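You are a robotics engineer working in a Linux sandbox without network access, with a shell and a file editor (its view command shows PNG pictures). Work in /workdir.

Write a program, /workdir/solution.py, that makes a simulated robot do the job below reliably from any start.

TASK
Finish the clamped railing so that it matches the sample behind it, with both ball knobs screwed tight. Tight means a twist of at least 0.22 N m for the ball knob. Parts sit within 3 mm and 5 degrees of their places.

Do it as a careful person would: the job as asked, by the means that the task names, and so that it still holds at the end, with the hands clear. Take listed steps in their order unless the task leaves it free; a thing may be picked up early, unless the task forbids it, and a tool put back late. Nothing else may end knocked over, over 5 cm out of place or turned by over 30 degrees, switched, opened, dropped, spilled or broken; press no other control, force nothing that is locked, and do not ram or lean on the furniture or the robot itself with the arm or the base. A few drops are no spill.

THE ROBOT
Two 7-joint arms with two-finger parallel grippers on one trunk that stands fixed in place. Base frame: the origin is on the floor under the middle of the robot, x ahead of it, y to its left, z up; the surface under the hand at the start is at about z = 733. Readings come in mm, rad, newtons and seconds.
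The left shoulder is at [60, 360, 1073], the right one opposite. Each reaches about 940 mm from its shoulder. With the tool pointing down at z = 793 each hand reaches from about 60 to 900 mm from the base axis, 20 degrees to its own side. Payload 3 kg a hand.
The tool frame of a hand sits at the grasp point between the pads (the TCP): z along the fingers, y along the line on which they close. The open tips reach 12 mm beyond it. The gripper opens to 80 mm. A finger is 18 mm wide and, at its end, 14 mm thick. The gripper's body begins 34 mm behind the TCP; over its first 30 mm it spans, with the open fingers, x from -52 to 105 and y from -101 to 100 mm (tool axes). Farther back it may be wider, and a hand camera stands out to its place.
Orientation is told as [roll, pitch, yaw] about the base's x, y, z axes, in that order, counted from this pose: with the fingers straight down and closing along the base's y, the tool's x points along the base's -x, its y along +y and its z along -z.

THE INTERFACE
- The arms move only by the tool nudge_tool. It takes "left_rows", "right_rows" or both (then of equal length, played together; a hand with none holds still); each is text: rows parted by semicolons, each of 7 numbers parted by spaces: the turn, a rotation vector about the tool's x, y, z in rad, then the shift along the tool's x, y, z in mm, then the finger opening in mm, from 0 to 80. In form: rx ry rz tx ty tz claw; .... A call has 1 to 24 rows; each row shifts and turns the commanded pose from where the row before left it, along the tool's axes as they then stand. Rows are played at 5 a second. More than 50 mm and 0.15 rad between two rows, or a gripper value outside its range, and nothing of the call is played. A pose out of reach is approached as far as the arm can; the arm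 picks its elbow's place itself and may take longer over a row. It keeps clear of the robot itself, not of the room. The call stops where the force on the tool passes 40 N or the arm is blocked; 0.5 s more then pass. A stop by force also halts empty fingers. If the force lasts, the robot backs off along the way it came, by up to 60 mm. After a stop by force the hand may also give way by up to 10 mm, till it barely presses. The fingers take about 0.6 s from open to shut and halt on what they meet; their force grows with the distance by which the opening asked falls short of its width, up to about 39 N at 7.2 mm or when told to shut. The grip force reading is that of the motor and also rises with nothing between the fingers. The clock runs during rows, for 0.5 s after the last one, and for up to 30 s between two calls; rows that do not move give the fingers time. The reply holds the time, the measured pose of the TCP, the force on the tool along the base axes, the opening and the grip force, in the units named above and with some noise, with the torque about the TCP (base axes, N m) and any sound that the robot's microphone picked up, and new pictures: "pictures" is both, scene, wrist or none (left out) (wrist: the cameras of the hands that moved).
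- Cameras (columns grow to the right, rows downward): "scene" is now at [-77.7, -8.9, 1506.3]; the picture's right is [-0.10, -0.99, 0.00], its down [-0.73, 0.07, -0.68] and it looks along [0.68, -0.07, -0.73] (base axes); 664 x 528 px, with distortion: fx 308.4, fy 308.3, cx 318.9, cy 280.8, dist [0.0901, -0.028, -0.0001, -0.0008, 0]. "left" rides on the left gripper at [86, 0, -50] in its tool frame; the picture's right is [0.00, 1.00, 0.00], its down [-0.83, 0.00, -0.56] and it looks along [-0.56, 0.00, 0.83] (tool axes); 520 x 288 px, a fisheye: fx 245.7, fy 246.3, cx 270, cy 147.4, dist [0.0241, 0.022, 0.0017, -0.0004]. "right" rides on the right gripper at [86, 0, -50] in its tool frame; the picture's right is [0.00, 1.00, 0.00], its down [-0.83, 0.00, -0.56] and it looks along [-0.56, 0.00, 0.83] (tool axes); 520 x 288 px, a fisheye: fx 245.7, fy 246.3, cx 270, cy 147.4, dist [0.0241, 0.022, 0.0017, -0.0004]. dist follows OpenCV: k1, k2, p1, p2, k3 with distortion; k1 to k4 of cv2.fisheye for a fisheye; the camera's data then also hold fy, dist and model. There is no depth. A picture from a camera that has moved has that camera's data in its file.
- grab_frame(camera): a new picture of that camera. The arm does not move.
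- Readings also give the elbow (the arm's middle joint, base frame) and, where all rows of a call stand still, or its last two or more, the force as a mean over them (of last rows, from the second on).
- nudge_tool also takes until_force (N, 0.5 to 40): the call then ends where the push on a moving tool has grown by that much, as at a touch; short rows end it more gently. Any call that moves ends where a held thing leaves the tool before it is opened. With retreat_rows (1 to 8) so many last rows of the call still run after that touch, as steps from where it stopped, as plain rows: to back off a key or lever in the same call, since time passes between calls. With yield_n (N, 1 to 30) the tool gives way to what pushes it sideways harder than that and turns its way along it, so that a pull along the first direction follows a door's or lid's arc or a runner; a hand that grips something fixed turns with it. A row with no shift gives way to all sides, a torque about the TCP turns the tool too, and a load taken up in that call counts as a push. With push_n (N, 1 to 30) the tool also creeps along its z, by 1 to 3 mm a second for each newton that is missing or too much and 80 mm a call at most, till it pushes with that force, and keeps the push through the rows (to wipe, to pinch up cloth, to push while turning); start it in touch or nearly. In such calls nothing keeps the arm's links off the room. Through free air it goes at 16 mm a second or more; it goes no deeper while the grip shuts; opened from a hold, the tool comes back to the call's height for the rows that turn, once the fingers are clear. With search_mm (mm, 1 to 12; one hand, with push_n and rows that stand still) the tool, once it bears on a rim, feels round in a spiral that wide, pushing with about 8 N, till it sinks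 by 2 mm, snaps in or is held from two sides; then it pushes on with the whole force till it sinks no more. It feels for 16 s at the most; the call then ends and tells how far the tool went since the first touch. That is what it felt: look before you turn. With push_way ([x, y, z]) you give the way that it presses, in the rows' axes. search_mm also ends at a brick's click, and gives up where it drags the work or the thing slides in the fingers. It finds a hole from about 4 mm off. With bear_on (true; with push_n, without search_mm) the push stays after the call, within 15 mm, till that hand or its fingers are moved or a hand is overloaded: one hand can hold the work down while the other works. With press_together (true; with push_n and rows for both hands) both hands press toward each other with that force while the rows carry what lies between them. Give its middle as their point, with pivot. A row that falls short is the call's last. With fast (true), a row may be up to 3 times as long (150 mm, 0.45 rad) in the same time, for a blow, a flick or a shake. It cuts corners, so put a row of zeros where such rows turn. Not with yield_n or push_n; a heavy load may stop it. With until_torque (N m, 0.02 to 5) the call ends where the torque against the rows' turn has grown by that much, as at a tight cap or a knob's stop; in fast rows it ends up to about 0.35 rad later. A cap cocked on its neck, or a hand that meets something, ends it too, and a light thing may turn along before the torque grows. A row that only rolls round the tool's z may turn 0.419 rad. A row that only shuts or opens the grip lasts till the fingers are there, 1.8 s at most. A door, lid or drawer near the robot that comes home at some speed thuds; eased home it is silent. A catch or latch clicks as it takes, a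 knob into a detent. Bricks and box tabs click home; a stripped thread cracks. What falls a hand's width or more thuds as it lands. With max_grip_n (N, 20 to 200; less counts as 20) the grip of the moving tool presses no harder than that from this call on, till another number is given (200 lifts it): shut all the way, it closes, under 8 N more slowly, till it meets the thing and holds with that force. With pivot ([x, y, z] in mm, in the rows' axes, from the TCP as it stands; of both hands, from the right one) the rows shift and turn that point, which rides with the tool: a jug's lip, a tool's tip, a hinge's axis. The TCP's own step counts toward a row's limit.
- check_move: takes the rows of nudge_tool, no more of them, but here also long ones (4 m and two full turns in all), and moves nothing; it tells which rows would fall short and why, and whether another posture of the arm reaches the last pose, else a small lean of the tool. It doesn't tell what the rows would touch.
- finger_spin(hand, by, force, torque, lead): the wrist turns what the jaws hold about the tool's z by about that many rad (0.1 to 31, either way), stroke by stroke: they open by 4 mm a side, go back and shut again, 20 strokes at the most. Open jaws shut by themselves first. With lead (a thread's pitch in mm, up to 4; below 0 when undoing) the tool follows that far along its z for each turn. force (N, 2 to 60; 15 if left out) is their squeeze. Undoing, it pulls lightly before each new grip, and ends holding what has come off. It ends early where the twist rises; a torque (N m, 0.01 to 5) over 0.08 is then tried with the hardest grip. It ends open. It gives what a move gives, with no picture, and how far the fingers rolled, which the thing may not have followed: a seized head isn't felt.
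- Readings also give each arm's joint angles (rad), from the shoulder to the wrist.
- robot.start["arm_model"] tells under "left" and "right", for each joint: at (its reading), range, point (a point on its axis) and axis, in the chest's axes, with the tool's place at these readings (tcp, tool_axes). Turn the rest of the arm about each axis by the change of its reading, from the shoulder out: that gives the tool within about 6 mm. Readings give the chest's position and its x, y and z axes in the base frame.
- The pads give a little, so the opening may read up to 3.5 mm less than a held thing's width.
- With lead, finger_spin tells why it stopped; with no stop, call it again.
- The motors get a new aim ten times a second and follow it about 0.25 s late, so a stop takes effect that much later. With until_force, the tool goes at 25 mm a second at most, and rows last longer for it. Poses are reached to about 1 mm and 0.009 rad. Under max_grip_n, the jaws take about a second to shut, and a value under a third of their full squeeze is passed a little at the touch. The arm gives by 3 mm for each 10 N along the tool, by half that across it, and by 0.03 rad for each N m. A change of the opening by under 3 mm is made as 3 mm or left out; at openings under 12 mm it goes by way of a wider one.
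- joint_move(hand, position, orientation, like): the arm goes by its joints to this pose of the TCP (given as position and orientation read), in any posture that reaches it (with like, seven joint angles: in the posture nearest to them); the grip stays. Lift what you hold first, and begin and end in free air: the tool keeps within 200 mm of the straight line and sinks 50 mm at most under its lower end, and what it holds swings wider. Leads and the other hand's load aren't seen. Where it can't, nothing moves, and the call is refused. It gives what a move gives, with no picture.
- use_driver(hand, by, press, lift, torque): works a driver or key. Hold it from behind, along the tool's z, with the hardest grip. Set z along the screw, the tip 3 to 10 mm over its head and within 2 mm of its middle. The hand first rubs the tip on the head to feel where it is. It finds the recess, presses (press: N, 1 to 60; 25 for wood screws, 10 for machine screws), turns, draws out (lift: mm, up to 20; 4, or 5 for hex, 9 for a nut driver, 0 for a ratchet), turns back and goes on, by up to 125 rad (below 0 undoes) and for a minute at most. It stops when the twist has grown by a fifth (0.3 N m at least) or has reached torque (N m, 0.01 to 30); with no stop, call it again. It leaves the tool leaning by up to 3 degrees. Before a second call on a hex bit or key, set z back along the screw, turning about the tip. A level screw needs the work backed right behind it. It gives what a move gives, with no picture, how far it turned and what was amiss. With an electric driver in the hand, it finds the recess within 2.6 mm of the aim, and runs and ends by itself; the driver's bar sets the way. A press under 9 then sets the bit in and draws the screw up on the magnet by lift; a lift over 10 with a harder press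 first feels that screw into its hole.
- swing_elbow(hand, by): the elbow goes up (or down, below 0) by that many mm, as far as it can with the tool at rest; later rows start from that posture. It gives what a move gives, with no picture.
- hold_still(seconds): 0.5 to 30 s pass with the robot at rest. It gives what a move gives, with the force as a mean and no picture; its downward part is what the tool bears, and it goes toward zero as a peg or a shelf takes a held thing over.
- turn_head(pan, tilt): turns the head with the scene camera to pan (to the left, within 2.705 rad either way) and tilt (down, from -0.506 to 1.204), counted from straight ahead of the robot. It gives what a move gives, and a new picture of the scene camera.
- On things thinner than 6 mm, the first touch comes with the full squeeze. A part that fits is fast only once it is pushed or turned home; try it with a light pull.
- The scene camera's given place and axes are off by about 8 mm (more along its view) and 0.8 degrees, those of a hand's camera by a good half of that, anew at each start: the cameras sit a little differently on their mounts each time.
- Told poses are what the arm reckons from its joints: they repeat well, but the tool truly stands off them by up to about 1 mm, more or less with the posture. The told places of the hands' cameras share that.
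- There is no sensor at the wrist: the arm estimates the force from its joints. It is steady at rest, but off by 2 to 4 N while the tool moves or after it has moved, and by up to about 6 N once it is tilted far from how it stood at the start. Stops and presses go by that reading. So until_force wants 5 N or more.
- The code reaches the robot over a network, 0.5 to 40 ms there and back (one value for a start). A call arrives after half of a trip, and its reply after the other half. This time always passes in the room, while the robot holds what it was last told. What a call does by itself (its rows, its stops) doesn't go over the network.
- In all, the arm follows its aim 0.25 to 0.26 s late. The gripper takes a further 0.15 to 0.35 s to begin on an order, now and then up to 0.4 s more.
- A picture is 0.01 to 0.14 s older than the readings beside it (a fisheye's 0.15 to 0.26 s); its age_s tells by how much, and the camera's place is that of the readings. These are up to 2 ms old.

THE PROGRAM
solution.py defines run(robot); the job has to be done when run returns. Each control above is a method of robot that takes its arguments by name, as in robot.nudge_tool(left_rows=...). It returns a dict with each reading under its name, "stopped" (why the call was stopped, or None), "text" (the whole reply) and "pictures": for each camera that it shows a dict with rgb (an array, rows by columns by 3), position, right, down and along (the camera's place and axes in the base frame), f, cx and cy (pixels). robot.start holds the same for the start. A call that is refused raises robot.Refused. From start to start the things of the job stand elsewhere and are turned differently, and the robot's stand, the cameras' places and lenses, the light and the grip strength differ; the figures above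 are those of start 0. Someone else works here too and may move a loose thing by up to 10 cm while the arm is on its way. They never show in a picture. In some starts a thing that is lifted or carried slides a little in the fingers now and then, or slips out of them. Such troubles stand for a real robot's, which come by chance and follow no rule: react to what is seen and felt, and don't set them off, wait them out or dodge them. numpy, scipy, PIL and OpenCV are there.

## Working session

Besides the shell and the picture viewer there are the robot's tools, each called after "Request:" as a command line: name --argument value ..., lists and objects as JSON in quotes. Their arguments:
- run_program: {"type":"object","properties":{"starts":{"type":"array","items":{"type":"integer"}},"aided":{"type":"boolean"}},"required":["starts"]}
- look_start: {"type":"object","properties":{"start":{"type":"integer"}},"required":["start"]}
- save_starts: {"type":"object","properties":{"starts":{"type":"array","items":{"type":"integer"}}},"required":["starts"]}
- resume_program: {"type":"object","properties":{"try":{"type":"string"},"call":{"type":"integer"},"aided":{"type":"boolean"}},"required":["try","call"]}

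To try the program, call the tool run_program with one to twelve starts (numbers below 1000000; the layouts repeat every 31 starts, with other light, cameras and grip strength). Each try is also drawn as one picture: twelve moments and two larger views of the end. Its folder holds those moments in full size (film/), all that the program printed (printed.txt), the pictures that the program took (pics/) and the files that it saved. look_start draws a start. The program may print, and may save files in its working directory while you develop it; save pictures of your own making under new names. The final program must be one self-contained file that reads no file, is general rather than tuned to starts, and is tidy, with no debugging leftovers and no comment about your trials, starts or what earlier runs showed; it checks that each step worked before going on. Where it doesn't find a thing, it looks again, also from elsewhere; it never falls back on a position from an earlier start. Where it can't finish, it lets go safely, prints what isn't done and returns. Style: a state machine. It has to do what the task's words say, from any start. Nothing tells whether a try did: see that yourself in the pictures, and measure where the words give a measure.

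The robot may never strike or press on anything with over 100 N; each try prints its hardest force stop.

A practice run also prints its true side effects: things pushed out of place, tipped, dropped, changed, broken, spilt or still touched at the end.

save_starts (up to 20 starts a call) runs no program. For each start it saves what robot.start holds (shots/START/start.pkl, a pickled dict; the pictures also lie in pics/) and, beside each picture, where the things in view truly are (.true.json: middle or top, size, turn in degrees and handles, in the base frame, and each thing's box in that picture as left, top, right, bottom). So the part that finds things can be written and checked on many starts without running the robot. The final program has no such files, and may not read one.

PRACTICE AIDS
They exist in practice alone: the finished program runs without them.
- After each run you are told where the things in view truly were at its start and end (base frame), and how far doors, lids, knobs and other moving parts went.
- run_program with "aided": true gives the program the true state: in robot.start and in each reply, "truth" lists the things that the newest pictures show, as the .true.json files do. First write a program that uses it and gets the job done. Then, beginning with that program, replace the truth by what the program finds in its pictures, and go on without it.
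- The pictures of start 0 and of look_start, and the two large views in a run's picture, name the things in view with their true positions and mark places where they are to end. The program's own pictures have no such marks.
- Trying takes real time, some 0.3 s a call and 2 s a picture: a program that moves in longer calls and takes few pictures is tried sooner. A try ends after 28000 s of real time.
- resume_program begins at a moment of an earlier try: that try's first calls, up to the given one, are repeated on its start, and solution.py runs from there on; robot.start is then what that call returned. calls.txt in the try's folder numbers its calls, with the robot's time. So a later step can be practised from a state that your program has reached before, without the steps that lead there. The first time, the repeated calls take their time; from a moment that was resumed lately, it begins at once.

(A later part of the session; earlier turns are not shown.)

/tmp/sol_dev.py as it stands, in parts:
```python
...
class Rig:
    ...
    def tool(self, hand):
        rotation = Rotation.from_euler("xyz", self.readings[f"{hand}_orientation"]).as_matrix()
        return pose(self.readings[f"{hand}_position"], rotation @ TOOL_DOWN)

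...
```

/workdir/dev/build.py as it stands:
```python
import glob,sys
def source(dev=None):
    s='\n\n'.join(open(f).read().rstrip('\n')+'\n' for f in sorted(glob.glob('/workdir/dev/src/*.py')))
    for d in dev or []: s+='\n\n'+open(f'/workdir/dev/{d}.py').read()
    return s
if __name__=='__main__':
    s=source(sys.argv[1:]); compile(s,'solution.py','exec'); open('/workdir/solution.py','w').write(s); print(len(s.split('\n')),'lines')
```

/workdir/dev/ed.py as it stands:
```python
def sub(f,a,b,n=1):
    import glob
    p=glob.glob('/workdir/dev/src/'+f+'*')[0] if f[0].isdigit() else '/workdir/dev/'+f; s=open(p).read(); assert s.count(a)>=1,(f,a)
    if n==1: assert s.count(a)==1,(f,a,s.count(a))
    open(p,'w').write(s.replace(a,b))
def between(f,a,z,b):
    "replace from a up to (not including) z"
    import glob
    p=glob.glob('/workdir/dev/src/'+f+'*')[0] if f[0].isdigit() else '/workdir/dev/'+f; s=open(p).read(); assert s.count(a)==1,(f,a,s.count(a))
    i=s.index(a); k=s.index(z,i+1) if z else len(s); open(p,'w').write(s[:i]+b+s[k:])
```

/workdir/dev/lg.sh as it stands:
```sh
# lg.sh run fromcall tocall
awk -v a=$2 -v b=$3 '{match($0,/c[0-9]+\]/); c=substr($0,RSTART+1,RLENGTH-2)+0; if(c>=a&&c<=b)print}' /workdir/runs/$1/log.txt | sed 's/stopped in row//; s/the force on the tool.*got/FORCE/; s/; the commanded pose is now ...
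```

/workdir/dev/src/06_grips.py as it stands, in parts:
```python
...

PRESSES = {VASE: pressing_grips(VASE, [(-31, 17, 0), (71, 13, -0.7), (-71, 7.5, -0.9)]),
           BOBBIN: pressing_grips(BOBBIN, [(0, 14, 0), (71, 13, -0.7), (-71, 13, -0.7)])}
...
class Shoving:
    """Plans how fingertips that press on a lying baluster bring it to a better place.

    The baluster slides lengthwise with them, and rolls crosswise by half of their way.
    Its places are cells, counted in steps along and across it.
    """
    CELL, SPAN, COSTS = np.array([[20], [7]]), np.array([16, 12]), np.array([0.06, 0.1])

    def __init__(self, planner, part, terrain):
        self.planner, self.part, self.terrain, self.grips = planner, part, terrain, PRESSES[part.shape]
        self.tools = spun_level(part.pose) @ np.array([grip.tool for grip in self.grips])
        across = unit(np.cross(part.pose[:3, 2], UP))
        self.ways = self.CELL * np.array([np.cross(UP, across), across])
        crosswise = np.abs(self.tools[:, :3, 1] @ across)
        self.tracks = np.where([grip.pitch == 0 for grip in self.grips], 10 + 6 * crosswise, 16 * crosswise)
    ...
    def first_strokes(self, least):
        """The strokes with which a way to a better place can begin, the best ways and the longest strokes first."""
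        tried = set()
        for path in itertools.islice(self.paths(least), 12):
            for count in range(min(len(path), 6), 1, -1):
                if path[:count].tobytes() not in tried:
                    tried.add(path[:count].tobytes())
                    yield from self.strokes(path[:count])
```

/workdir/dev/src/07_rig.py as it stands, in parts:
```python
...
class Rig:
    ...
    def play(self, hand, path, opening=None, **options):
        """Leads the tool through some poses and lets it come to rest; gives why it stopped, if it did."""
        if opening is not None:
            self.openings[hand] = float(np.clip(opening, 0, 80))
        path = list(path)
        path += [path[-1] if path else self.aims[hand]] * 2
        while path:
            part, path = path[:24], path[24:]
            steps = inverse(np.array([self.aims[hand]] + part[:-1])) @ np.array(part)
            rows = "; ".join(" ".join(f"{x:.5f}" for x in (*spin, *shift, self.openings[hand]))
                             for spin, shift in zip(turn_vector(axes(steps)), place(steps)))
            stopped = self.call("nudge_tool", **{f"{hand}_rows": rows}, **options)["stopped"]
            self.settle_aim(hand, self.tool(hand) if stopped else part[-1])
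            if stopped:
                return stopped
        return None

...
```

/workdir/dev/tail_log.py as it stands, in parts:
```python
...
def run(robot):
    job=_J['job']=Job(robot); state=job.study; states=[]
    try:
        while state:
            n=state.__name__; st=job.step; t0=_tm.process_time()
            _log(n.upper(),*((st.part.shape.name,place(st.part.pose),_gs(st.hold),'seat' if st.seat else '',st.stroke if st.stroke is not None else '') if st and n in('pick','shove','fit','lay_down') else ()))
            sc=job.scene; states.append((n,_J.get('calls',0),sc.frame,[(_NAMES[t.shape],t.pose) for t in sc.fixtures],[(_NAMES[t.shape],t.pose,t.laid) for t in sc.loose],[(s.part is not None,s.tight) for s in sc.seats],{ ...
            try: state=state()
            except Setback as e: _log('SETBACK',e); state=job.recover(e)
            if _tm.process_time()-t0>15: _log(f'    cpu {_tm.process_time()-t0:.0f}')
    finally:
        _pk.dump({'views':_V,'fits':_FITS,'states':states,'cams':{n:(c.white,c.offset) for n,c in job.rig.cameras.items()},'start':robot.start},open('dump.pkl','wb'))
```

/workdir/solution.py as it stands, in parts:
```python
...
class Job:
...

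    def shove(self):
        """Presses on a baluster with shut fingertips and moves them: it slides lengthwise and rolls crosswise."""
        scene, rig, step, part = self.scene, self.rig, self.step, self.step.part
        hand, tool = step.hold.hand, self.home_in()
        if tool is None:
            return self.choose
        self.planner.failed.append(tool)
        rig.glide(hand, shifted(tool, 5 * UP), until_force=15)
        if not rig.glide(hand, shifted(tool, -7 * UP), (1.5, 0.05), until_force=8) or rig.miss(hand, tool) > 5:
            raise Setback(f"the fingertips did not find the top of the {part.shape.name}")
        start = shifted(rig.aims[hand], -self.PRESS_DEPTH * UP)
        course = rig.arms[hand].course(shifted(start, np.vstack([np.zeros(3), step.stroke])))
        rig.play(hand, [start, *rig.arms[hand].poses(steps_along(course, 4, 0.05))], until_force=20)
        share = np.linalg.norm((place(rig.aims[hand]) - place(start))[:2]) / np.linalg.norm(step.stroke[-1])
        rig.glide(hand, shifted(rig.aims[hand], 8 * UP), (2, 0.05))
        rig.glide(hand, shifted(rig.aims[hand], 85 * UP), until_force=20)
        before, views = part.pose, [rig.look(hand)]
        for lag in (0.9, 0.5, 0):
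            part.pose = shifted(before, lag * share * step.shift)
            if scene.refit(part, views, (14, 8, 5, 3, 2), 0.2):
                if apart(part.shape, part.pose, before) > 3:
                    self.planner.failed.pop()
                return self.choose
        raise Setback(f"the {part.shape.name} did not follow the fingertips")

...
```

```bash
cd /workdir/dev; export OMP_NUM_THREADS=1 OPENBLAS_NUM_THREADS=1
python3 - <<'E'
from ed import *
sub('06','np.array([[20], [7]]), np.array([16, 12]), np.array([0.06, 0.1])','np.array([[12], [6]]), np.array([26, 14]), np.array([0.04, 0.09])')
sub('06','min(len(path), 6)','min(len(path), 9)')
E
python3 build.py tail_log
(timeout 1570 python3 t18.py 25 > /tmp/o1.txt 2>&1 &) ; timeout 570 python3 t18.py 1 8 27; sleep 200; cat /tmp/o1.txt
```

```text
2239 lines
1 SHOVE[-5.  3.]brl(-31,43,t-2)o0s0.2 SHOVE[ 0. 13.]brl(-31,43,t-2)o0s0.4 SHOVE[-5.  3.]brr(-31,-14,t2)o0s1.5 SHOVE[ 0. 27.]brr(71,29,t-1)o0s-0.7 SHOVE[ 0. 27.]brr(-31,-14,t1)o0s0.3 brr(36,0,t-6)o24s0.8_ brl> brl> brl_ brl> ter> ter> tol> bar> bal> DONE 109s
8 brr_ SHOVE[ 6. 11.]brl(-71,-29,t-1)o0s-0.9 SHOVE[16.  5.]brl(-71,-29,t-1)o0s-0.4 SHOVE[16.  5.]brl(-71,-29,t-1)o0s0.1 SHOVE[16.  5.]brl(-71,-29,t-1)o0s0.0 brr> brl> brl_ brr> ter> ter> tor> bar> bar> DONE 127s
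27 brl(-71,0,t0)o34s0.9_ SHOVE[-14.  95.]brl(71,43,t-2)o0s-0.8 SHOVE[ 1. 36.]brl(71,29,t-2)o0s-0.5 SHOVE[ 7. 37.]brl(-71,57,t-0)o0s-0.7 brl> brr_ brr> brl_ brr> ter> ter> tor> bar> bar_ bal> DONE 114s
25 tor_ SHOVE[  4. -38.]brr(71,-14,t1)o0s-0.5 SHOVE[  6. -26.]brr(71,-14,t1)o0s-0.5 SHOVE[ -2. -36.]brr(-31,43,t-2)o0s0.4 ter_ ter_ SHOVE[ -8. -35.]brr(-31,43,t-2)o0s-0.2 SHOVE[ -2. -36.]brr(-31,-14,t2)o0s1.3 SHOVE[ -7. -60.]brr(-71,43,t-2)o0s-2.1 SHOVE[ -8. -35.]brr(71,43,t-0)o0s-0.3 brr> brl_ brr> brr_ brl> ter> ter> tor> bar> bar_ bal> DONE 335s
```

```bash
cd /workdir/dev; export OMP_NUM_THREADS=1 OPENBLAS_NUM_THREADS=1
python3 - <<'E'
from ed import *
sub('06','(-71, 7.5, -0.9)','(-71, 7.5, -1.5)')
sub('10',"    def shove(self):","    def shove(self):")
sub('tail_log.py',"st.stroke if st.stroke is not None else ''","(st.stroke[-1],st.shift) if st.stroke is not None else ''")
E
python3 build.py tail_log; python3 -m pyflakes ../solution.py 2>&1 | head
```

```text
2239 lines
python3.13: No module named pyflakes
```

Request:
run_program --starts '[1,8,25,27,2,6,7,9,10,11,14,15]' --aided true

```text
start 1: the program ran to its end; ended at 1120 s after 350 calls; force stops 0; side effects: none; picture: runs/021_start1/film.png
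truly, at the start (base frame, mm): brown vase baluster middle [828.0, 330.0, 749.0], turned -107.0 degrees; teal bobbin baluster middle [660.0, -310.0, 828.0], turned -90.0 degrees; brown vase baluster middle [519.0, 285.0, 749.0], turned -155.0 degrees; teal bobbin baluster middle [730.0, -310.0, 828.0], turned -90.0 degrees; brown vase baluster middle [799.0, -90.0, 749.0], turned -19.0 degrees; top rail middle [561.0, -32.0, 746.0], turned -73.0 degrees; ball knob middle [517.0, -275.0, 757.0], turned -87.0 degrees; ball knob middle [484.0, -357.0, 757.0], turned -65.0 degrees
truly, at the end (base frame, mm): brown vase baluster middle [690.0, -1.0, 844.0], turned 89.0 degrees; teal bobbin baluster middle [690.0, -56.0, 844.0], turned -56.0 degrees; brown vase baluster middle [690.0, 112.0, 844.0], turned 80.0 degrees; teal bobbin baluster middle [690.0, 55.0, 844.0], turned -53.0 degrees; brown vase baluster middle [690.0, -112.0, 844.0], turned 149.0 degrees; top rail middle [689.0, 0.0, 932.0], turned -90.0 degrees; ball knob middle [690.0, 178.0, 969.0], turned -63.0 degrees; ball knob middle [690.0, -178.0, 969.0], turned -52.0 degrees
Setback: the fingertips did not find the top of the brown baluster.
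The railing is finished and both ball knobs are tight.

start 8: the program ran to its end; ended at 2149 s after 556 calls; force stops 0; side effects: none; picture: runs/021_start8/film.png
truly, at the start (base frame, mm): brown vase baluster middle [641.0, 12.0, 749.0], turned 92.0 degrees; teal bobbin baluster middle [710.0, -560.0, 828.0], turned -90.0 degrees; brown vase baluster middle [849.0, -32.0, 749.0], turned 63.0 degrees; teal bobbin baluster middle [780.0, -560.0, 828.0], turned -90.0 degrees; brown vase baluster middle [843.0, -255.0, 749.0], turned 8.0 degrees; top rail middle [595.0, -256.0, 746.0], turned -108.0 degrees; ball knob middle [557.0, -508.0, 757.0], turned -108.0 degrees; ball knob middle [588.0, -599.0, 757.0], turned -131.0 degrees
truly, at the end (base frame, mm): brown vase baluster middle [740.0, -138.0, 844.0], turned -13.0 degrees; teal bobbin baluster middle [740.0, -194.0, 844.0], turned -28.0 degrees; brown vase baluster middle [740.0, -250.0, 844.0], turned -121.0 degrees; teal bobbin baluster middle [740.0, -306.0, 844.0], turned -29.0 degrees; brown vase baluster middle [740.0, -362.0, 844.0], turned 43.0 degrees; top rail middle [740.0, -249.0, 932.0], turned -90.0 degrees; ball knob middle [740.0, -72.0, 969.0], turned -85.0 degrees; ball knob middle [740.0, -428.0, 969.0], turned -123.0 degrees
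Setback: the fingertips did not find the top of the brown baluster.
Setback: the fingertips did not find the top of the brown baluster.
Setback: the brown baluster did not follow the fingertips.
The railing is finished and both ball knobs are tight.

start 25: the program ran to its end; ended at 3202 s after 959 calls; force stops 1, the hardest at 69 N; side effects: none; picture: runs/021_start25/film.png
truly, at the start (base frame, mm): brown vase baluster middle [728.0, 306.0, 749.0], turned -48.0 degrees; teal bobbin baluster middle [760.0, -410.0, 828.0], turned -90.0 degrees; brown vase baluster middle [613.0, 11.0, 749.0], turned 174.0 degrees; teal bobbin baluster middle [830.0, -410.0, 828.0], turned -90.0 degrees; brown vase baluster middle [855.0, -22.0, 749.0], turned -12.0 degrees; top rail middle [699.0, -35.0, 746.0], turned -95.0 degrees; ball knob middle [577.0, -239.0, 757.0], turned -112.0 degrees; ball knob middle [632.0, -490.0, 757.0], turned -128.0 degrees
truly, at the end (base frame, mm): brown vase baluster middle [790.0, 12.0, 844.0], turned -169.0 degrees; teal bobbin baluster middle [790.0, -44.0, 844.0], turned -60.0 degrees; brown vase baluster middle [790.0, -212.0, 844.0], turned 39.0 degrees; teal bobbin baluster middle [790.0, -156.0, 844.0], turned 166.0 degrees; brown vase baluster middle [906.0, -262.0, 749.0], turned 20.0 degrees; top rail middle [530.0, 59.0, 746.0], turned -105.0 degrees; ball knob middle [577.0, -239.0, 757.0], turned -112.0 degrees; ball knob middle [632.0, -490.0, 757.0], turned -128.0 degrees
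Setback: the right hand did not get there: stopped in row 3 (right hand): the force on the tool passed its limit at 69 N (the readings are from after the stop); the commanded pose is now the measured one.
Setback: the brown baluster did not follow the fingertips.
Setback: the fingertips did not find the top of the brown baluster.
Setback: the fingertips did not find the top of the brown baluster.
Setback: the brown baluster did not follow the fingertips.
Setback: the teal baluster did not stay where it was laid.
Setback: the fingertips did not find the top of the brown baluster.
Setback: the brown baluster did not follow the fingertips.
Not done: a brown baluster is not in its place; a top rail is not in its place; a ball knob is not in its place; a ball knob is not in its place.

start 27: the program ran to its end; ended at 2004 s after 681 calls; force stops 0; side effects: none; picture: runs/021_start27/film.png
truly, at the start (base frame, mm): brown vase baluster middle [668.0, 274.0, 749.0], turned 92.0 degrees; teal bobbin baluster middle [710.0, -310.0, 828.0], turned -90.0 degrees; brown vase baluster middle [508.0, 210.0, 749.0], turned 125.0 degrees; teal bobbin baluster middle [780.0, -310.0, 828.0], turned -90.0 degrees; brown vase baluster middle [811.0, 18.0, 749.0], turned 9.0 degrees; top rail middle [586.0, 30.0, 746.0], turned -88.0 degrees; ball knob middle [616.0, -264.0, 757.0], turned -95.0 degrees; ball knob middle [601.0, -362.0, 757.0], turned -142.0 degrees
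truly, at the end (base frame, mm): brown vase baluster middle [740.0, -112.0, 844.0], turned 42.0 degrees; teal bobbin baluster middle [740.0, 56.0, 844.0], turned -170.0 degrees; brown vase baluster middle [740.0, 0.0, 844.0], turned 71.0 degrees; teal bobbin baluster middle [740.0, -57.0, 844.0], turned -50.0 degrees; brown vase baluster middle [740.0, 112.0, 844.0], turned -22.0 degrees; top rail middle [740.0, 1.0, 932.0], turned -90.0 degrees; ball knob middle [740.0, -178.0, 969.0], turned -87.0 degrees; ball knob middle [740.0, 178.0, 969.0], turned -107.0 degrees
Setback: the fingertips did not find the top of the brown baluster.
Setback: the fingertips did not find the top of the brown baluster.
Setback: the brown baluster did not follow the fingertips.
Setback: the fingertips did not find the top of the brown baluster.
The railing is finished and both ball knobs are tight.

start 2: the program ran to its end; ended at 2500 s after 1060 calls; force stops 0; side effects: panjara knob on the floor; picture: runs/021_start2/film.png
truly, at the start (base frame, mm): brown vase baluster middle [573.0, 61.0, 749.0], turned -162.0 degrees; teal bobbin baluster middle [760.0, -410.0, 828.0], turned -90.0 degrees; brown vase baluster middle [654.0, 141.0, 749.0], turned 63.0 degrees; teal bobbin baluster middle [830.0, -410.0, 828.0], turned -90.0 degrees; brown vase baluster middle [785.0, 309.0, 749.0], turned -146.0 degrees; top rail middle [644.0, -100.0, 746.0], turned -91.0 degrees; ball knob middle [581.0, -359.0, 757.0], turned 12.0 degrees; ball knob middle [620.0, -459.0, 757.0], turned -52.0 degrees
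truly, at the end (base frame, mm): brown vase baluster middle [790.0, -101.0, 844.0], turned 31.0 degrees; teal bobbin baluster middle [790.0, -44.0, 844.0], turned -163.0 degrees; brown vase baluster middle [790.0, 11.0, 844.0], turned 120.0 degrees; teal bobbin baluster middle [790.0, -156.0, 844.0], turned -48.0 degrees; brown vase baluster middle [790.0, -212.0, 844.0], turned 59.0 degrees; top rail middle [791.0, -100.0, 932.0], turned -90.0 degrees; ball knob middle [790.0, -278.0, 969.0], turned -17.0 degrees
Setback: the right hand did not get there: stopped in row 13 (right hand): the held thing left the tool; the commanded pose is now the measured one.
Setback: the right hand did not get there: stopped in row 5 (right hand): the held thing left the tool; the commanded pose is now the measured one.
Setback: the ball knob did not come up: stopped in row 6 (right hand): the held thing left the tool; the commanded pose is now the measured one.
Setback: the ball knob lies too far askew in the fingers.
Setback: there is no place for the ball knob.
Setback: the ball knob did not come up: stopped in row 5 (right hand): the held thing left the tool; the commanded pose is now the measured one.
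Setback: the ball knob did not stay where it was laid.
Not done: a ball knob is not in its place.

start 6: the program ran to its end; ended at 1459 s after 513 calls; force stops 0; side effects: none; picture: runs/021_start6/film.png
truly, at the start (base frame, mm): brown vase baluster middle [790.0, 386.0, 749.0], turned 42.0 degrees; teal bobbin baluster middle [660.0, -310.0, 828.0], turned -90.0 degrees; brown vase baluster middle [756.0, -22.0, 749.0], turned 20.0 degrees; teal bobbin baluster middle [730.0, -310.0, 828.0], turned -90.0 degrees; brown vase baluster middle [735.0, 382.0, 749.0], turned 57.0 degrees; top rail middle [508.0, 23.0, 746.0], turned 63.0 degrees; ball knob middle [548.0, -236.0, 757.0], turned 175.0 degrees; ball knob middle [468.0, -360.0, 757.0], turned -20.0 degrees
truly, at the end (base frame, mm): brown vase baluster middle [690.0, -112.0, 844.0], turned 41.0 degrees; teal bobbin baluster middle [690.0, -56.0, 844.0], turned -57.0 degrees; brown vase baluster middle [690.0, 112.0, 844.0], turned 80.0 degrees; teal bobbin baluster middle [690.0, 56.0, 844.0], turned 164.0 degrees; brown vase baluster middle [690.0, 0.0, 844.0], turned 52.0 degrees; top rail middle [690.0, 1.0, 932.0], turned 90.0 degrees; ball knob middle [690.0, 178.0, 969.0], turned -177.0 degrees; ball knob middle [690.0, -178.0, 969.0], turned 12.0 degrees
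Setback: the right hand did not get there: stopped in row 8 (right hand): the held thing left the tool; the commanded pose is now the measured one.
Setback: the ball knob did not come up: stopped in row 5 (right hand): the held thing left the tool; the commanded pose is now the measured one.
Setback: the ball knob, or a thing beside it, is no longer where it was.
Setback: the left hand did not get there: stopped in row 24 (left hand): the held thing left the tool; the commanded pose is now the measured one.
The railing is finished and both ball knobs are tight.

start 7: the program ran to its end; ended at 1071 s after 328 calls; force stops 0; side effects: none; picture: runs/021_start7/film.png
truly, at the start (base frame, mm): brown vase baluster middle [840.0, 272.0, 749.0], turned -17.0 degrees; teal bobbin baluster middle [660.0, -210.0, 828.0], turned -90.0 degrees; brown vase baluster middle [837.0, 372.0, 749.0], turned 146.0 degrees; teal bobbin baluster middle [730.0, -210.0, 828.0], turned -90.0 degrees; brown vase baluster middle [497.0, 384.0, 749.0], turned 20.0 degrees; top rail middle [498.0, 105.0, 746.0], turned -121.0 degrees; ball knob middle [571.0, -143.0, 757.0], turned -158.0 degrees; ball knob middle [547.0, -246.0, 757.0], turned -80.0 degrees
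truly, at the end (base frame, mm): brown vase baluster middle [690.0, -12.0, 844.0], turned 41.0 degrees; teal bobbin baluster middle [691.0, 156.0, 844.0], turned 59.0 degrees; brown vase baluster middle [690.0, 99.0, 844.0], turned -67.0 degrees; teal bobbin baluster middle [690.0, 44.0, 844.0], turned -62.0 degrees; brown vase baluster middle [690.0, 212.0, 844.0], turned 111.0 degrees; top rail middle [690.0, 100.0, 932.0], turned -90.0 degrees; ball knob middle [690.0, 278.0, 969.0], turned -146.0 degrees; ball knob middle [690.0, -78.0, 969.0], turned -75.0 degrees
The railing is finished and both ball knobs are tight.

start 9: the program ran to its end; ended at 1137 s after 283 calls; force stops 0; side effects: none; picture: runs/021_start9/film.png
truly, at the start (base frame, mm): brown vase baluster middle [501.0, 292.0, 749.0], turned -103.0 degrees; teal bobbin baluster middle [660.0, -260.0, 828.0], turned -90.0 degrees; brown vase baluster middle [814.0, 128.0, 749.0], turned -117.0 degrees; teal bobbin baluster middle [730.0, -260.0, 828.0], turned -90.0 degrees; brown vase baluster middle [513.0, 389.0, 749.0], turned -22.0 degrees; top rail middle [564.0, 33.0, 746.0], turned 75.0 degrees; ball knob middle [577.0, -241.0, 757.0], turned -94.0 degrees; ball knob middle [461.0, -260.0, 757.0], turned -87.0 degrees
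truly, at the end (base frame, mm): brown vase baluster middle [690.0, 162.0, 844.0], turned 135.0 degrees; teal bobbin baluster middle [690.0, -6.0, 844.0], turned -50.0 degrees; brown vase baluster middle [691.0, -62.0, 844.0], turned 95.0 degrees; teal bobbin baluster middle [690.0, 106.0, 844.0], turned -48.0 degrees; brown vase baluster middle [690.0, 50.0, 844.0], turned -43.0 degrees; top rail middle [690.0, 50.0, 932.0], turned 90.0 degrees; ball knob middle [690.0, -128.0, 969.0], turned -93.0 degrees; ball knob middle [690.0, 228.0, 969.0], turned -53.0 degrees
The railing is finished and both ball knobs are tight.

start 10: the program ran to its end; ended at 1232 s after 507 calls; force stops 0; side effects: none; picture: runs/021_start10/film.png
truly, at the start (base frame, mm): brown vase baluster middle [626.0, 177.0, 749.0], turned 1.0 degrees; teal bobbin baluster middle [660.0, -310.0, 828.0], turned -90.0 degrees; brown vase baluster middle [823.0, 57.0, 749.0], turned -55.0 degrees; teal bobbin baluster middle [730.0, -310.0, 828.0], turned -90.0 degrees; brown vase baluster middle [779.0, 128.0, 749.0], turned -20.0 degrees; top rail middle [546.0, 5.0, 746.0], turned -77.0 degrees; ball knob middle [543.0, -256.0, 757.0], turned -65.0 degrees; ball knob middle [553.0, -329.0, 757.0], turned 48.0 degrees
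truly, at the end (base frame, mm): brown vase baluster middle [691.0, 0.0, 844.0], turned -154.0 degrees; teal bobbin baluster middle [690.0, -56.0, 844.0], turned -48.0 degrees; brown vase baluster middle [690.0, -113.0, 844.0], turned 54.0 degrees; teal bobbin baluster middle [690.0, 56.0, 844.0], turned -47.0 degrees; brown vase baluster middle [690.0, 112.0, 844.0], turned 126.0 degrees; top rail middle [689.0, 0.0, 932.0], turned -90.0 degrees; ball knob middle [837.0, 5.0, 752.0], turned 105.0 degrees; ball knob middle [690.0, -178.0, 969.0], turned 84.0 degrees
Setback: the ball knob does not go into its place.
Setback: the ball knob does not sit in its place.
Not done: a ball knob is not in its place.

start 11: the program ran to its end; ended at 1012 s after 323 calls; force stops 0; side effects: none; picture: runs/021_start11/film.png
truly, at the start (base frame, mm): brown vase baluster middle [835.0, 125.0, 749.0], turned -168.0 degrees; teal bobbin baluster middle [660.0, -310.0, 828.0], turned -90.0 degrees; brown vase baluster middle [797.0, 34.0, 749.0], turned 28.0 degrees; teal bobbin baluster middle [730.0, -310.0, 828.0], turned -90.0 degrees; brown vase baluster middle [624.0, 371.0, 749.0], turned 85.0 degrees; top rail middle [553.0, 17.0, 746.0], turned -92.0 degrees; ball knob middle [456.0, -242.0, 757.0], turned 137.0 degrees; ball knob middle [470.0, -348.0, 757.0], turned -66.0 degrees
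truly, at the end (base frame, mm): brown vase baluster middle [690.0, 112.0, 844.0], turned 104.0 degrees; teal bobbin baluster middle [690.0, -56.0, 844.0], turned -54.0 degrees; brown vase baluster middle [690.0, -112.0, 844.0], turned 35.0 degrees; teal bobbin baluster middle [690.0, 55.0, 844.0], turned -54.0 degrees; brown vase baluster middle [690.0, 0.0, 844.0], turned 76.0 degrees; top rail middle [691.0, 0.0, 932.0], turned -90.0 degrees; ball knob middle [690.0, -178.0, 969.0], turned 130.0 degrees; ball knob middle [690.0, 178.0, 969.0], turned -16.0 degrees
The railing is finished and both ball knobs are tight.

start 14: the program ran to its end; ended at 1105 s after 376 calls; force stops 1, the hardest at 40 N; side effects: none; picture: runs/021_start14/film.png
truly, at the start (base frame, mm): brown vase baluster middle [492.0, 131.0, 749.0], turned -83.0 degrees; teal bobbin baluster middle [660.0, -410.0, 828.0], turned -90.0 degrees; brown vase baluster middle [589.0, 253.0, 749.0], turned -94.0 degrees; teal bobbin baluster middle [730.0, -410.0, 828.0], turned -90.0 degrees; brown vase baluster middle [712.0, 311.0, 749.0], turned 77.0 degrees; top rail middle [569.0, -82.0, 746.0], turned -85.0 degrees; ball knob middle [507.0, -347.0, 757.0], turned -107.0 degrees; ball knob middle [437.0, -428.0, 757.0], turned -121.0 degrees
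truly, at the end (base frame, mm): brown vase baluster middle [689.0, 12.0, 844.0], turned 145.0 degrees; teal bobbin baluster middle [690.0, -156.0, 844.0], turned -36.0 degrees; brown vase baluster middle [689.0, -213.0, 844.0], turned 95.0 degrees; teal bobbin baluster middle [690.0, -44.0, 844.0], turned 70.0 degrees; brown vase baluster middle [690.0, -101.0, 844.0], turned 27.0 degrees; top rail middle [689.0, -101.0, 932.0], turned -90.0 degrees; ball knob middle [690.0, -278.0, 969.0], turned -106.0 degrees; ball knob middle [690.0, 78.0, 969.0], turned -91.0 degrees
Setback: the right hand did not get there: stopped in row 10 (right hand): the held thing left the tool; the commanded pose is now the measured one.
Setback: the teal baluster did not come up: stopped in row 3 (right hand): the force on the tool passed its limit at 40 N (the readings are from after the stop); the commanded pose is now the measured one.
The railing is finished and both ball knobs are tight.

start 15: the program ran to its end; ended at 1163 s after 417 calls; force stops 0; side effects: none; picture: runs/021_start15/film.png
truly, at the start (base frame, mm): brown vase baluster middle [774.0, 22.0, 749.0], turned -26.0 degrees; teal bobbin baluster middle [660.0, -410.0, 828.0], turned -90.0 degrees; brown vase baluster middle [735.0, 312.0, 749.0], turned -76.0 degrees; teal bobbin baluster middle [730.0, -410.0, 828.0], turned -90.0 degrees; brown vase baluster middle [633.0, -66.0, 749.0], turned 176.0 degrees; top rail middle [511.0, -103.0, 746.0], turned -89.0 degrees; ball knob middle [447.0, -349.0, 757.0], turned -79.0 degrees; ball knob middle [510.0, -452.0, 757.0], turned -124.0 degrees
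truly, at the end (base frame, mm): brown vase baluster middle [690.0, -212.0, 844.0], turned -11.0 degrees; teal bobbin baluster middle [690.0, -156.0, 844.0], turned -40.0 degrees; brown vase baluster middle [690.0, -100.0, 844.0], turned 51.0 degrees; teal bobbin baluster middle [691.0, -44.0, 844.0], turned -47.0 degrees; brown vase baluster middle [690.0, 12.0, 844.0], turned 48.0 degrees; top rail middle [689.0, -100.0, 932.0], turned -90.0 degrees; ball knob middle [690.0, 78.0, 969.0], turned -57.0 degrees; ball knob middle [690.0, -278.0, 969.0], turned -110.0 degrees
Setback: the right hand did not get there: stopped in row 5 (right hand): the held thing left the tool; the commanded pose is now the measured one.
Setback: the top rail did not come up: stopped in row 4 (right hand): the held thing left the tool; the commanded pose is now the measured one.
Setback: the top rail did not come up: stopped in row 7 (right hand): the held thing left the tool; the commanded pose is now the measured one.
The railing is finished and both ball knobs are tight.
```

```bash
cd /workdir/dev; n=$(grep -n "ball knob does not go" ../runs/021_start10/log.txt | cut -d: -f1); sed -n "$((n-95)),$((n+32))p" ../runs/021_start10/log.txt | sed 's/stopped in row//; s/the force on the tool.*got/FORCE/; s/; the commanded pose is now the measured one//; s/   */ /g; s/nudge_tool //' | grep -v anchor | cut -c1-170
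```

```text
[883s c343] fit#308 fitted KNOB [109, 110] sup 0.14 n 4 err 1.5 moved [ 2.5 -0.6 3. ] 3.9
[883s c343] fit#309 fitted KNOB [109, 110] sup 0.50 n 15 err 0.7 moved [ 5. -1.1 7.3] 8.9
[883s c343] fit#310 fitted KNOB [109, 110] sup 0.19 n 7 err 1.5 moved [ 0.1 -0.1 1. ] 1.0
[883s c343] fit#311 fitted KNOB [109, 110] sup 0.67 n 18 err 0.6 moved [ 6.2 -1.4 5.2] 8.2
[883s c343] fit#312 fitted KNOB [109, 110] sup 0.21 n 8 err 1.5 moved [-2.5 0.8 -2. ] 3.4
[883s c343] fit#313 fitted KNOB [109, 110] sup 0.48 n 14 err 0.7 moved [ 6.3 -1.5 2.5] 7.0
[883s c343] fit#314 fitted KNOB [109, 110] sup 0.14 n 6 err 1.4 moved [-4.6 0.5 -3. ] 5.6
[883s c343] fit#315 fitted KNOB [109, 110] sup 0.32 n 8 err 0.7 moved [ 4.2 -1.3 -0.6] 4.4
[883s c343] fit#316 fitted KNOB [109, 110] sup 0.45 n 13 err 1.2 moved [-3.8 1. -4.2] 5.8
[883s c343] fit#317 fitted KNOB [109, 110] sup 0.42 n 14 err 1.2 moved [-1.2 0.3 -4.1] 4.4
[883s c343] fit#318 fitted KNOB [109, 110] sup 0.45 n 14 err 1.0 moved [-5.3 1.3 -5.1] 7.7
[883s c343] fit#319 fitted KNOB [109, 110] sup 0.42 n 14 err 1.2 moved [ 0.7 -0.2 -2.2] 2.3
[883s c343] fit#320 fitted KNOB [109, 110] sup 0.48 n 14 err 1.0 moved [-6.2 1.8 -6.6] 9.4
[883s c343] fit#321 fitted KNOB [109, 110] sup 0.26 n 9 err 1.3 moved [ 2.6 -0.9 0.7] 2.8
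[883s c343] fit#322 fitted KNOB [109, 110] sup 0.11 n 5 err 1.0 moved [ 1.7 -0.5 2.6] 3.2
[883s c343] fit#323 fitted KNOB [109, 110] sup 0.28 n 10 err 1.4 moved [ 5. -1.2 3.6] 6.3
[883s c343] fit#324 fitted KNOB [109, 110] sup 0.21 n 8 err 1.0 moved [ 2.2 -0.5 3.9] 4.6
[883s c343] fit#325 fitted KNOB [109, 110] sup 0.33 n 12 err 0.8 moved [ 7.8 -2.2 3.7] 9.0
[883s c343] fit#326 fitted KNOB [109, 110] sup 0.32 n 11 err 0.7 moved [-0.9 0.5 4.8] 5.2
[887s c345] left {'until_force': 10} -> 5 (left hand): FORCE [691.2 177.7 983. ] F [-2.7 -0.7 1.6] w 37.4 
[887s c345] lower -> 10.0
[892s c346] left {'push_n': 10, 'search_mm': 5} -> 2 (left hand): it sank and bears again, or is held from two sides [691.2 177.7 982.9] F [-0.7 1.1 1.7] w 37.4 
[894s c349] fit#329 fitted KNOB [111, 112] sup 0.69 n 20 err 0.6 moved [-0.3 0.1 0.1] 0.4
[894s c349] fit#330 fitted KNOB [111, 112] sup 0.54 n 15 err 0.6 moved [0. 0.1 0.1] 0.2
[894s c349] fit#331 fitted KNOB [111, 112] sup 0.62 n 18 err 0.6 moved [-0.2 0.2 -0.8] 0.8
[894s c349] fit#332 fitted KNOB [111, 112] sup 0.41 n 11 err 0.7 moved [ 0.4 -0. 0.3] 0.6
[894s c349] fit#333 fitted KNOB [111, 112] sup 0.58 n 18 err 0.6 moved [-0.5 0.2 -1. ] 1.2
[894s c349] fit#334 fitted KNOB [111, 112] sup 0.32 n 11 err 0.6 moved [0.2 0. 1.1] 1.2
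[894s c349] fit#335 fitted KNOB [111, 112] sup 0.57 n 16 err 0.8 moved [-1.7 0.5 -0.8] 1.9
[894s c349] fit#336 fitted KNOB [111, 112] sup 0.32 n 13 err 0.6 moved [-0. 0. 1.6] 1.6
[894s c349] fit#337 fitted KNOB [111, 112] sup 0.59 n 17 err 0.6 moved [-1.9 0.6 -1.7] 2.7
[894s c349] fit#338 fitted KNOB [111, 112] sup 0.38 n 14 err 0.6 moved [-0.5 0.1 2. ] 2.0
[894s c349] fit#339 fitted KNOB [111, 112] sup 0.34 n 11 err 0.6 moved [ 7.3 -1.4 5.6] 9.7
[894s c349] fit#340 fitted KNOB [111, 112] sup 0.34 n 10 err 1.0 moved [ 1.9 -0.5 7. ] 7.3
[894s c349] fit#341 fitted KNOB [111, 112] sup 0.25 n 7 err 1.5 moved [ 3.2 -0.8 3.6] 5.0
[894s c349] fit#342 fitted KNOB [111, 112] sup 0.45 n 14 err 0.8 moved [ 2.7 -0.6 7.6] 8.1
[894s c349] fit#343 fitted KNOB [111, 112] sup 0.17 n 5 err 1.2 moved [-0. -0.3 4.8] 4.8
[894s c349] fit#344 fitted KNOB [111, 112] sup 0.58 n 18 err 0.6 moved [ 4.1 -1. 7.1] 8.3
[894s c349] fit#345 fitted KNOB [111, 112] sup 0.19 n 7 err 1.0 moved [-3.3 0.3 4.6] 5.7
[894s c349] fit#346 fitted KNOB [111, 112] sup 0.69 n 18 err 0.6 moved [ 5.1 -1.2 5.9] 7.9
[894s c349] fit#347 fitted KNOB [111, 112] sup 0.21 n 8 err 1.5 moved [-2.8 0.8 -2.1] 3.7
[894s c349] fit#348 fitted KNOB [111, 112] sup 0.59 n 17 err 0.6 moved [ 5.9 -1.3 2.4] 6.7
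[894s c349] fit#349 fitted KNOB [111, 112] sup 0.23 n 9 err 1.0 moved [-7. 1.1 -1. ] 7.2
[894s c349] fit#350 fitted KNOB [111, 112] sup 0.38 n 10 err 0.7 moved [ 4.2 -0.9 -1. ] 4.4
[894s c349] fit#351 fitted KNOB [111, 112] sup 0.40 n 12 err 1.0 moved [-3.1 0.7 -6. ] 6.9
[894s c349] fit#352 fitted KNOB [111, 112] sup 0.43 n 15 err 1.0 moved [-1.4 0.4 -4.3] 4.6
[894s c349] fit#353 fitted KNOB [111, 112] sup 0.50 n 17 err 1.1 moved [-5.3 1.3 -5.8] 8.2
[894s c349] fit#354 fitted KNOB [111, 112] sup 0.40 n 14 err 1.2 moved [ 0.2 -0.2 -2.5] 2.5
[894s c349] fit#355 fitted KNOB [111, 112] sup 0.53 n 16 err 0.9 moved [-6.5 1.7 -7.5] 10.1
[894s c349] fit#356 fitted KNOB [111, 112] sup 0.20 n 6 err 1.3 moved [ 2.5 -0.7 0.1] 2.6
[894s c349] fit#357 fitted KNOB [111, 112] sup 0.09 n 4 err 1.1 moved [ 1.5 -0.4 2.2] 2.7
[894s c349] fit#358 fitted KNOB [111, 112] sup 0.26 n 10 err 1.2 moved [ 5.5 -1.5 2.2] 6.2
[894s c349] fit#359 fitted KNOB [111, 112] sup 0.23 n 9 err 0.9 moved [ 1.5 -0.3 4. ] 4.4
[894s c349] fit#360 fitted KNOB [111, 112] sup 0.36 n 13 err 0.6 moved [ 8. -2.2 3.2] 8.9
[894s c349] fit#361 fitted KNOB [111, 112] sup 0.31 n 11 err 0.7 moved [-1.1 0.6 4.6] 5.0
[896s c352] fit#364 fitted KNOB [113, 114] sup 0.67 n 18 err 0.6 moved [-0.2 -0.1 0.2] 0.3
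[896s c352] fit#365 fitted KNOB [113, 114] sup 0.57 n 16 err 0.6 moved [ 0.3 -0.1 0.4] 0.5
[896s c352] fit#366 fitted KNOB [113, 114] sup 0.76 n 22 err 0.6 moved [-0.1 -0. -0.5] 0.6
[896s c352] fit#367 fitted KNOB [113, 114] sup 0.50 n 13 err 0.6 moved [ 0.2 -0.2 1. ] 1.1
[896s c352] fit#368 fitted KNOB [113, 114] sup 0.62 n 18 err 0.5 moved [-0.6 0.1 -0.9] 1.1
[896s c352] fit#369 fitted KNOB [113, 114] sup 0.31 n 9 err 0.6 moved [ 0.3 -0.1 1.7] 1.7
[896s c352] fit#370 fitted KNOB [113, 114] sup 0.64 n 16 err 0.6 moved [-1.4 0.3 -1.3] 1.9
[896s c352] fit#371 fitted KNOB [113, 114] sup 0.26 n 9 err 0.8 moved [ 0.4 -0.1 2. ] 2.0
[896s c352] fit#372 fitted KNOB [113, 114] sup 0.60 n 15 err 0.5 moved [-1.9 0.3 -1.5] 2.5
[896s c352] fit#373 fitted KNOB [113, 114] sup 0.31 n 11 err 0.7 moved [-0.4 0.1 2.5] 2.6
[896s c352] fit#374 fitted KNOB [113, 114] sup 0.32 n 10 err 0.7 moved [ 7. -1.6 5.2] 9.2
[896s c352] fit#375 fitted KNOB [113, 114] sup 0.41 n 12 err 0.7 moved [ 1.4 -0.2 8.5] 8.6
[896s c352] fit#376 fitted KNOB [113, 114] sup 0.25 n 7 err 1.0 moved [ 0.9 -0.1 7.1] 7.2
[896s c352] fit#377 fitted KNOB [113, 114] sup 0.43 n 12 err 1.0 moved [ 3.7 -0.9 6.8] 7.8
[896s c352] fit#378 fitted KNOB [113, 114] sup 0.19 n 5 err 1.5 moved [ 2.2 -0.8 2.4] 3.4
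[896s c352] fit#379 fitted KNOB [113, 114] sup 0.66 n 19 err 0.5 moved [ 3.7 -1. 7.7] 8.7
[896s c352] fit#380 fitted KNOB [113, 114] sup 0.16 n 5 err 1.5 moved [ 0.1 -0. 0.4] 0.4
[896s c352] fit#381 fitted KNOB [113, 114] sup 0.73 n 19 err 0.5 moved [ 5.3 -1.3 5.6] 7.9
[896s c352] fit#382 fitted KNOB [113, 114] sup 0.25 n 8 err 1.5 moved [-2.5 0.8 -1.9] 3.3
[896s c352] fit#383 fitted KNOB [113, 114] sup 0.68 n 17 err 0.6 moved [ 6. -1.6 2.5] 6.8
[896s c352] fit#384 fitted KNOB [113, 114] sup 0.24 n 9 err 1.1 moved [-5. 1.1 -3.5] 6.3
[896s c352] fit#385 fitted KNOB [113, 114] sup 0.25 n 6 err 0.9 moved [ 3.7 -1.3 -0.5] 4.0
[896s c352] fit#386 fitted KNOB [113, 114] sup 0.53 n 17 err 1.1 moved [-2.8 0.7 -5.6] 6.3
[896s c352] fit#387 fitted KNOB [113, 114] sup 0.50 n 16 err 1.1 moved [-0.7 0.2 -4.8] 4.9
[896s c352] fit#388 fitted KNOB [113, 114] sup 0.45 n 13 err 1.1 moved [-5.7 1.4 -5.2] 8.0
[896s c352] fit#389 fitted KNOB [113, 114] sup 0.36 n 10 err 1.3 moved [-0.5 0.1 -1.4] 1.5
[896s c352] fit#390 fitted KNOB [113, 114] sup 0.45 n 13 err 0.9 moved [-6.4 1.7 -7.1] 9.9
[896s c352] fit#391 fitted KNOB [113, 114] sup 0.23 n 6 err 1.3 moved [ 2.3 -0.6 0.9] 2.6
[896s c352] fit#392 fitted KNOB [113, 114] sup 0.12 n 5 err 1.0 moved [ 1. -0.5 2.8] 3.1
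[896s c352] fit#393 fitted KNOB [113, 114] sup 0.29 n 10 err 1.3 moved [ 4.7 -1.3 3.7] 6.2
[896s c352] fit#394 fitted KNOB [113, 114] sup 0.23 n 9 err 0.9 moved [ 1.7 -0.4 3.9] 4.4
[896s c352] fit#395 fitted KNOB [113, 114] sup 0.33 n 12 err 0.7 moved [ 8. -2.2 3.9] 9.2
[896s c352] fit#396 fitted KNOB [113, 114] sup 0.27 n 9 err 0.8 moved [-0.6 0.4 3.5] 3.8
[900s c354] left {'until_force': 10} -> 5 (left hand): FORCE [691.6 172.8 987.1] F [-0.7 0.6 1.4] w 37.4 
[900s c354] lower -> 14.5
[908s c355] left {'push_n': 10, 'search_mm': 5} -> 2 (left hand): it sank and bears again, or is held from two sides [691.2 177.6 982.5] F [0.2 0. 2. ] w 37.4 
[910s c356] SETBACK the ball knob does not go into its place
[910s c356] BACK_OFF
[920s c361] fit#397 fitted KNOB [115] sup 0.93 n 25 err 0.7 moved [ 0.9 -0.2 -0.5] 1.5
[920s c361] CARRY
[925s c362] LAY_DOWN ball knob [ 690.7 180.1 1036.6] l(0,90,t0)o62s2.5 
[925s c363] fit#398 fitted KNOB [116] sup 0.96 n 22 err 1.0 moved [-0.2 0.1 0. ] 0.4
[928s c365] left {'until_force': 8} -> 8 (left hand): FORCE [581.8 196.6 763.2] F [-0.5 1.2 0.9] w 37.4 
[928s c365] lower -> 3.3
[935s c369] fit#399 refit KNOB [117] sup 0.98 n 49 err 0.7 moved [ 0.7 -1.4 0.5] 1.6
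[935s c369] CHOOSE
[938s c371] PICK ball knob [581.6 197.8 760.8] l(0,90,t-0)o63s2.8 seat 
[942s c373] fit#400 refit KNOB [119] sup 1.00 n 49 err 0.7 moved [0. 0.1 0.4] 0.5
[946s c375] fit#401 refit KNOB [119, 120] sup 0.99 n 106 err 0.4 moved [-0.6 0.4 1.6] 1.9
[957s c381] fit#402 fitted KNOB [121] sup 1.00 n 11 err 1.3 moved [0.3 0.5 0.2] 0.6
[957s c381] CARRY
[960s c382] FIT ball knob [580.6 199.1 858.7] l(0,90,t-0)o62s2.5 seat 
[967s c387] fit#405 fitted KNOB [122, 123] sup 0.57 n 17 err 0.6 moved [-0.7 1. 0.2] 1.3
[967s c387] fit#406 fitted KNOB [122, 123] sup 0.45 n 13 err 0.6 moved [-0.8 1. -0. ] 1.3
[967s c387] fit#407 fitted KNOB [122, 123] sup 0.55 n 18 err 0.6 moved [-0.5 0.9 0.4] 1.1
[967s c387] fit#408 fitted KNOB [122, 123] sup 0.28 n 9 err 0.7 moved [-0.9 1.2 -0.2] 1.6
[967s c387] fit#409 fitted KNOB [122, 123] sup 0.53 n 18 err 0.6 moved [-0.1 0.8 0.1] 0.8
[967s c387] fit#410 fitted KNOB [122, 123] sup 0.31 n 11 err 0.6 moved [-1.7 1.3 -0.1] 2.1
[967s c387] fit#411 fitted KNOB [122, 123] sup 0.54 n 14 err 0.6 moved [-0.1 0.8 0.1] 0.8
[967s c387] fit#412 fitted KNOB [122, 123] sup 0.24 n 10 err 0.7 moved [-1.4 1.2 -0.9] 2.1
[967s c387] fit#413 fitted KNOB [122, 123] sup 0.55 n 17 err 0.5 moved [ 0.5 0.7 -0.7] 1.1
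[967s c387] fit#414 fitted KNOB [122, 123] sup 0.32 n 13 err 0.6 moved [-1.5 1.2 -1.5] 2.4
[967s c387] fit#415 fitted KNOB [122, 123] sup 0.43 n 12 err 0.8 moved [-0. 1. -1.1] 1.5
[967s c387] fit#416 fitted KNOB [122, 123] sup 0.31 n 10 err 0.9 moved [1.6 0.1 7.3] 7.6
[967s c387] fit#417 fitted KNOB [122, 123] sup 0.22 n 7 err 1.3 moved [2.3 0.2 3.5] 4.3
[967s c387] fit#418 fitted KNOB [122, 123] sup 0.50 n 16 err 0.7 moved [2.5 0. 8.8] 9.2
[967s c387] fit#419 fitted KNOB [122, 123] sup 0.12 n 4 err 1.1 moved [-1.1 0.8 4.3] 4.5
```

```bash
cd /workdir/dev; cat > lg.sh <<'E'
# lg.sh run fromcall tocall
awk -v a=$2 -v b=$3 '{match($0,/c[0-9]+\]/); c=substr($0,RSTART+1,RLENGTH-2)+0; if($0~/ fitted /){if(c==last)next; last=c}; if(c>=a&&c<=b)print}' /workdir/runs/$1/log.txt | grep -v ' anchor ' | sed 's/stopped in row//; s/the force on the tool.*got/FORCE/; s/; the commanded pose is now the measured one//; s/   */ /g; s/nudge_tool //; s/it sank and bears again, or is held from two sides/SANK/; s/ (left hand)//; s/ (right hand)//' | cut -c1-${4:-170}
E
bash lg.sh 021_start10 305 352 150| grep -v fitted;  bash lg.sh 021_start10 383 430 | grep -v fitted
```

```text
[817s c308] CARRY
[822s c309] FIT ball knob [ 545.3 -254.6 858.4] l(0,90,t-0)o62s2.5 seat 
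[839s c321] left {'until_force': 10} -> 5: FORCE [691.6 175.9 988.4] F [-0.2 1.4 1.3] w 37.4 
[839s c321] lower -> 14.0
[844s c322] left {'push_n': 10, 'search_mm': 5} -> 2: SANK [690.7 177.9 984. ] F [-5.3 3.1 2.3] w 37.4 
[850s c327] left {'until_force': 10} -> 6: FORCE [691. 177.7 983.5] F [-1.5 4.4 1.5] w 37.4 
[850s c327] lower -> 9.2
[858s c328] left {'push_n': 10, 'search_mm': 5} -> 2: SANK [690.9 177.7 983.5] F [0.2 1.6 1.2] w 37.4 
[863s c333] left {'until_force': 10} -> 5: FORCE [695.1 175.4 987.9] F [-1.2 1.5 0.1] w 37.4 
[863s c333] lower -> 14.1
[870s c334] left {'push_n': 10, 'search_mm': 5} -> 2: SANK [691.1 178. 983.2] F [-1.4 1.8 2. ] w 37.4 
[876s c339] left {'until_force': 10} -> 5: FORCE [688.5 177.3 987.6] F [-0.4 0.9 1.4] w 37.4 
[876s c339] lower -> 14.4
[882s c340] left {'push_n': 10, 'search_mm': 5} -> 2: SANK [690.6 178. 983.2] F [-3.5 2. 3.1] w 37.4 
[887s c345] left {'until_force': 10} -> 5: FORCE [691.2 177.7 983. ] F [-2.7 -0.7 1.6] w 37.4 
[887s c345] lower -> 10.0
[892s c346] left {'push_n': 10, 'search_mm': 5} -> 2: SANK [691.2 177.7 982.9] F [-0.7 1.1 1.7] w 37.4 
[971s c389] left {'until_force': 10} -> 5: FORCE [690.6 176.2 988.8] F [-0.9 1. 0.4] w 37.4 
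[971s c389] lower -> 13.8
[978s c390] left {'push_n': 10, 'search_mm': 5} -> 2: SANK [690.3 178. 984.2] F [-1.1 1.6 2.6] w 37.4 
[984s c395] left {'until_force': 10} -> 5: FORCE [690.5 177.3 985.7] F [-0.1 3.5 -0.5] w 37.0 
[984s c395] lower -> 11.1
[991s c396] left {'push_n': 10, 'search_mm': 5} -> 2: SANK [688.9 178.4 984.4] F [-0.1 0.2 1.4] w 37.0 
[998s c404] left {'until_force': 10} -> 5: FORCE [695.4 175.1 988.1] F [-0.4 1.5 0.6] w 37.0 
[998s c404] lower -> 14.2
[1007s c405] left {'push_n': 10, 'search_mm': 5} -> 2: SANK [690.7 177.9 983. ] F [-4.6 1.1 2.6] w 37.4 
[1028s c417] lower -> 5.5
[1028s c417] SCREW
[1050s c418] finger_spin left {'by': 14, 'force': 15, 'torque': 0.35, 'lead': 1.25} -> the grip shut on nothing [684.9 149.9 986.9] F [-1. 0.6 0.2] w 0.0 1.553 
[1052s c419] finger_spin left {'by': 14, 'force': 15, 'torque': 0.35, 'lead': 1.25} -> the jaws are shut, and hold nothing [684.9 149.9 986.9] F [-1. 0.6 0. ] w 0.0 0.0 
[1054s c420] finger_spin left {'by': 14, 'force': 15, 'torque': 0.35, 'lead': 1.25} -> the jaws are shut, and hold nothing [684.9 149.9 986.9] F [-1.1 0.7 0. ] w 0.0 0.0 
[1056s c421] finger_spin left {'by': 14, 'force': 15, 'torque': 0.35, 'lead': 1.25} -> the jaws are shut, and hold nothing [684.9 149.9 986.9] F [-1. 0.7 0. ] w 0.0 0.0 
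[1058s c422] finger_spin left {'by': 14, 'force': 15, 'torque': 0.35, 'lead': 1.25} -> the jaws are shut, and hold nothing [684.9 149.9 986.9] F [-1.1 0.6 0.1] w 0.0 0.0 
[1060s c423] finger_spin left {'by': 14, 'force': 15, 'torque': 0.35, 'lead': 1.25} -> the jaws are shut, and hold nothing [684.9 149.9 986.9] F [-1. 0.6 0.2] w 0.0 0.0 
[1062s c424] finger_spin left {'by': 14, 'force': 15, 'torque': 0.35, 'lead': 1.25} -> the jaws are shut, and hold nothing [684.9 149.9 986.9] F [-1. 0.6 0.2] w 0.0 0.0 
[1064s c425] finger_spin left {'by': 14, 'force': 15, 'torque': 0.35, 'lead': 1.25} -> the jaws are shut, and hold nothing [684.9 149.9 986.9] F [-1.1 0.6 0. ] w 0.0 0.0 
[1066s c426] finger_spin left {'by': 14, 'force': 15, 'torque': 0.35, 'lead': 1.25} -> the jaws are shut, and hold nothing [684.9 149.9 986.9] F [-1. 0.7 0.1] w 0.0 0.0 
[1068s c427] finger_spin left {'by': 14, 'force': 15, 'torque': 0.35, 'lead': 1.25} -> the jaws are shut, and hold nothing [684.9 149.9 986.9] F [-1.1 0.6 0.1] w 0.0 0.0 
```

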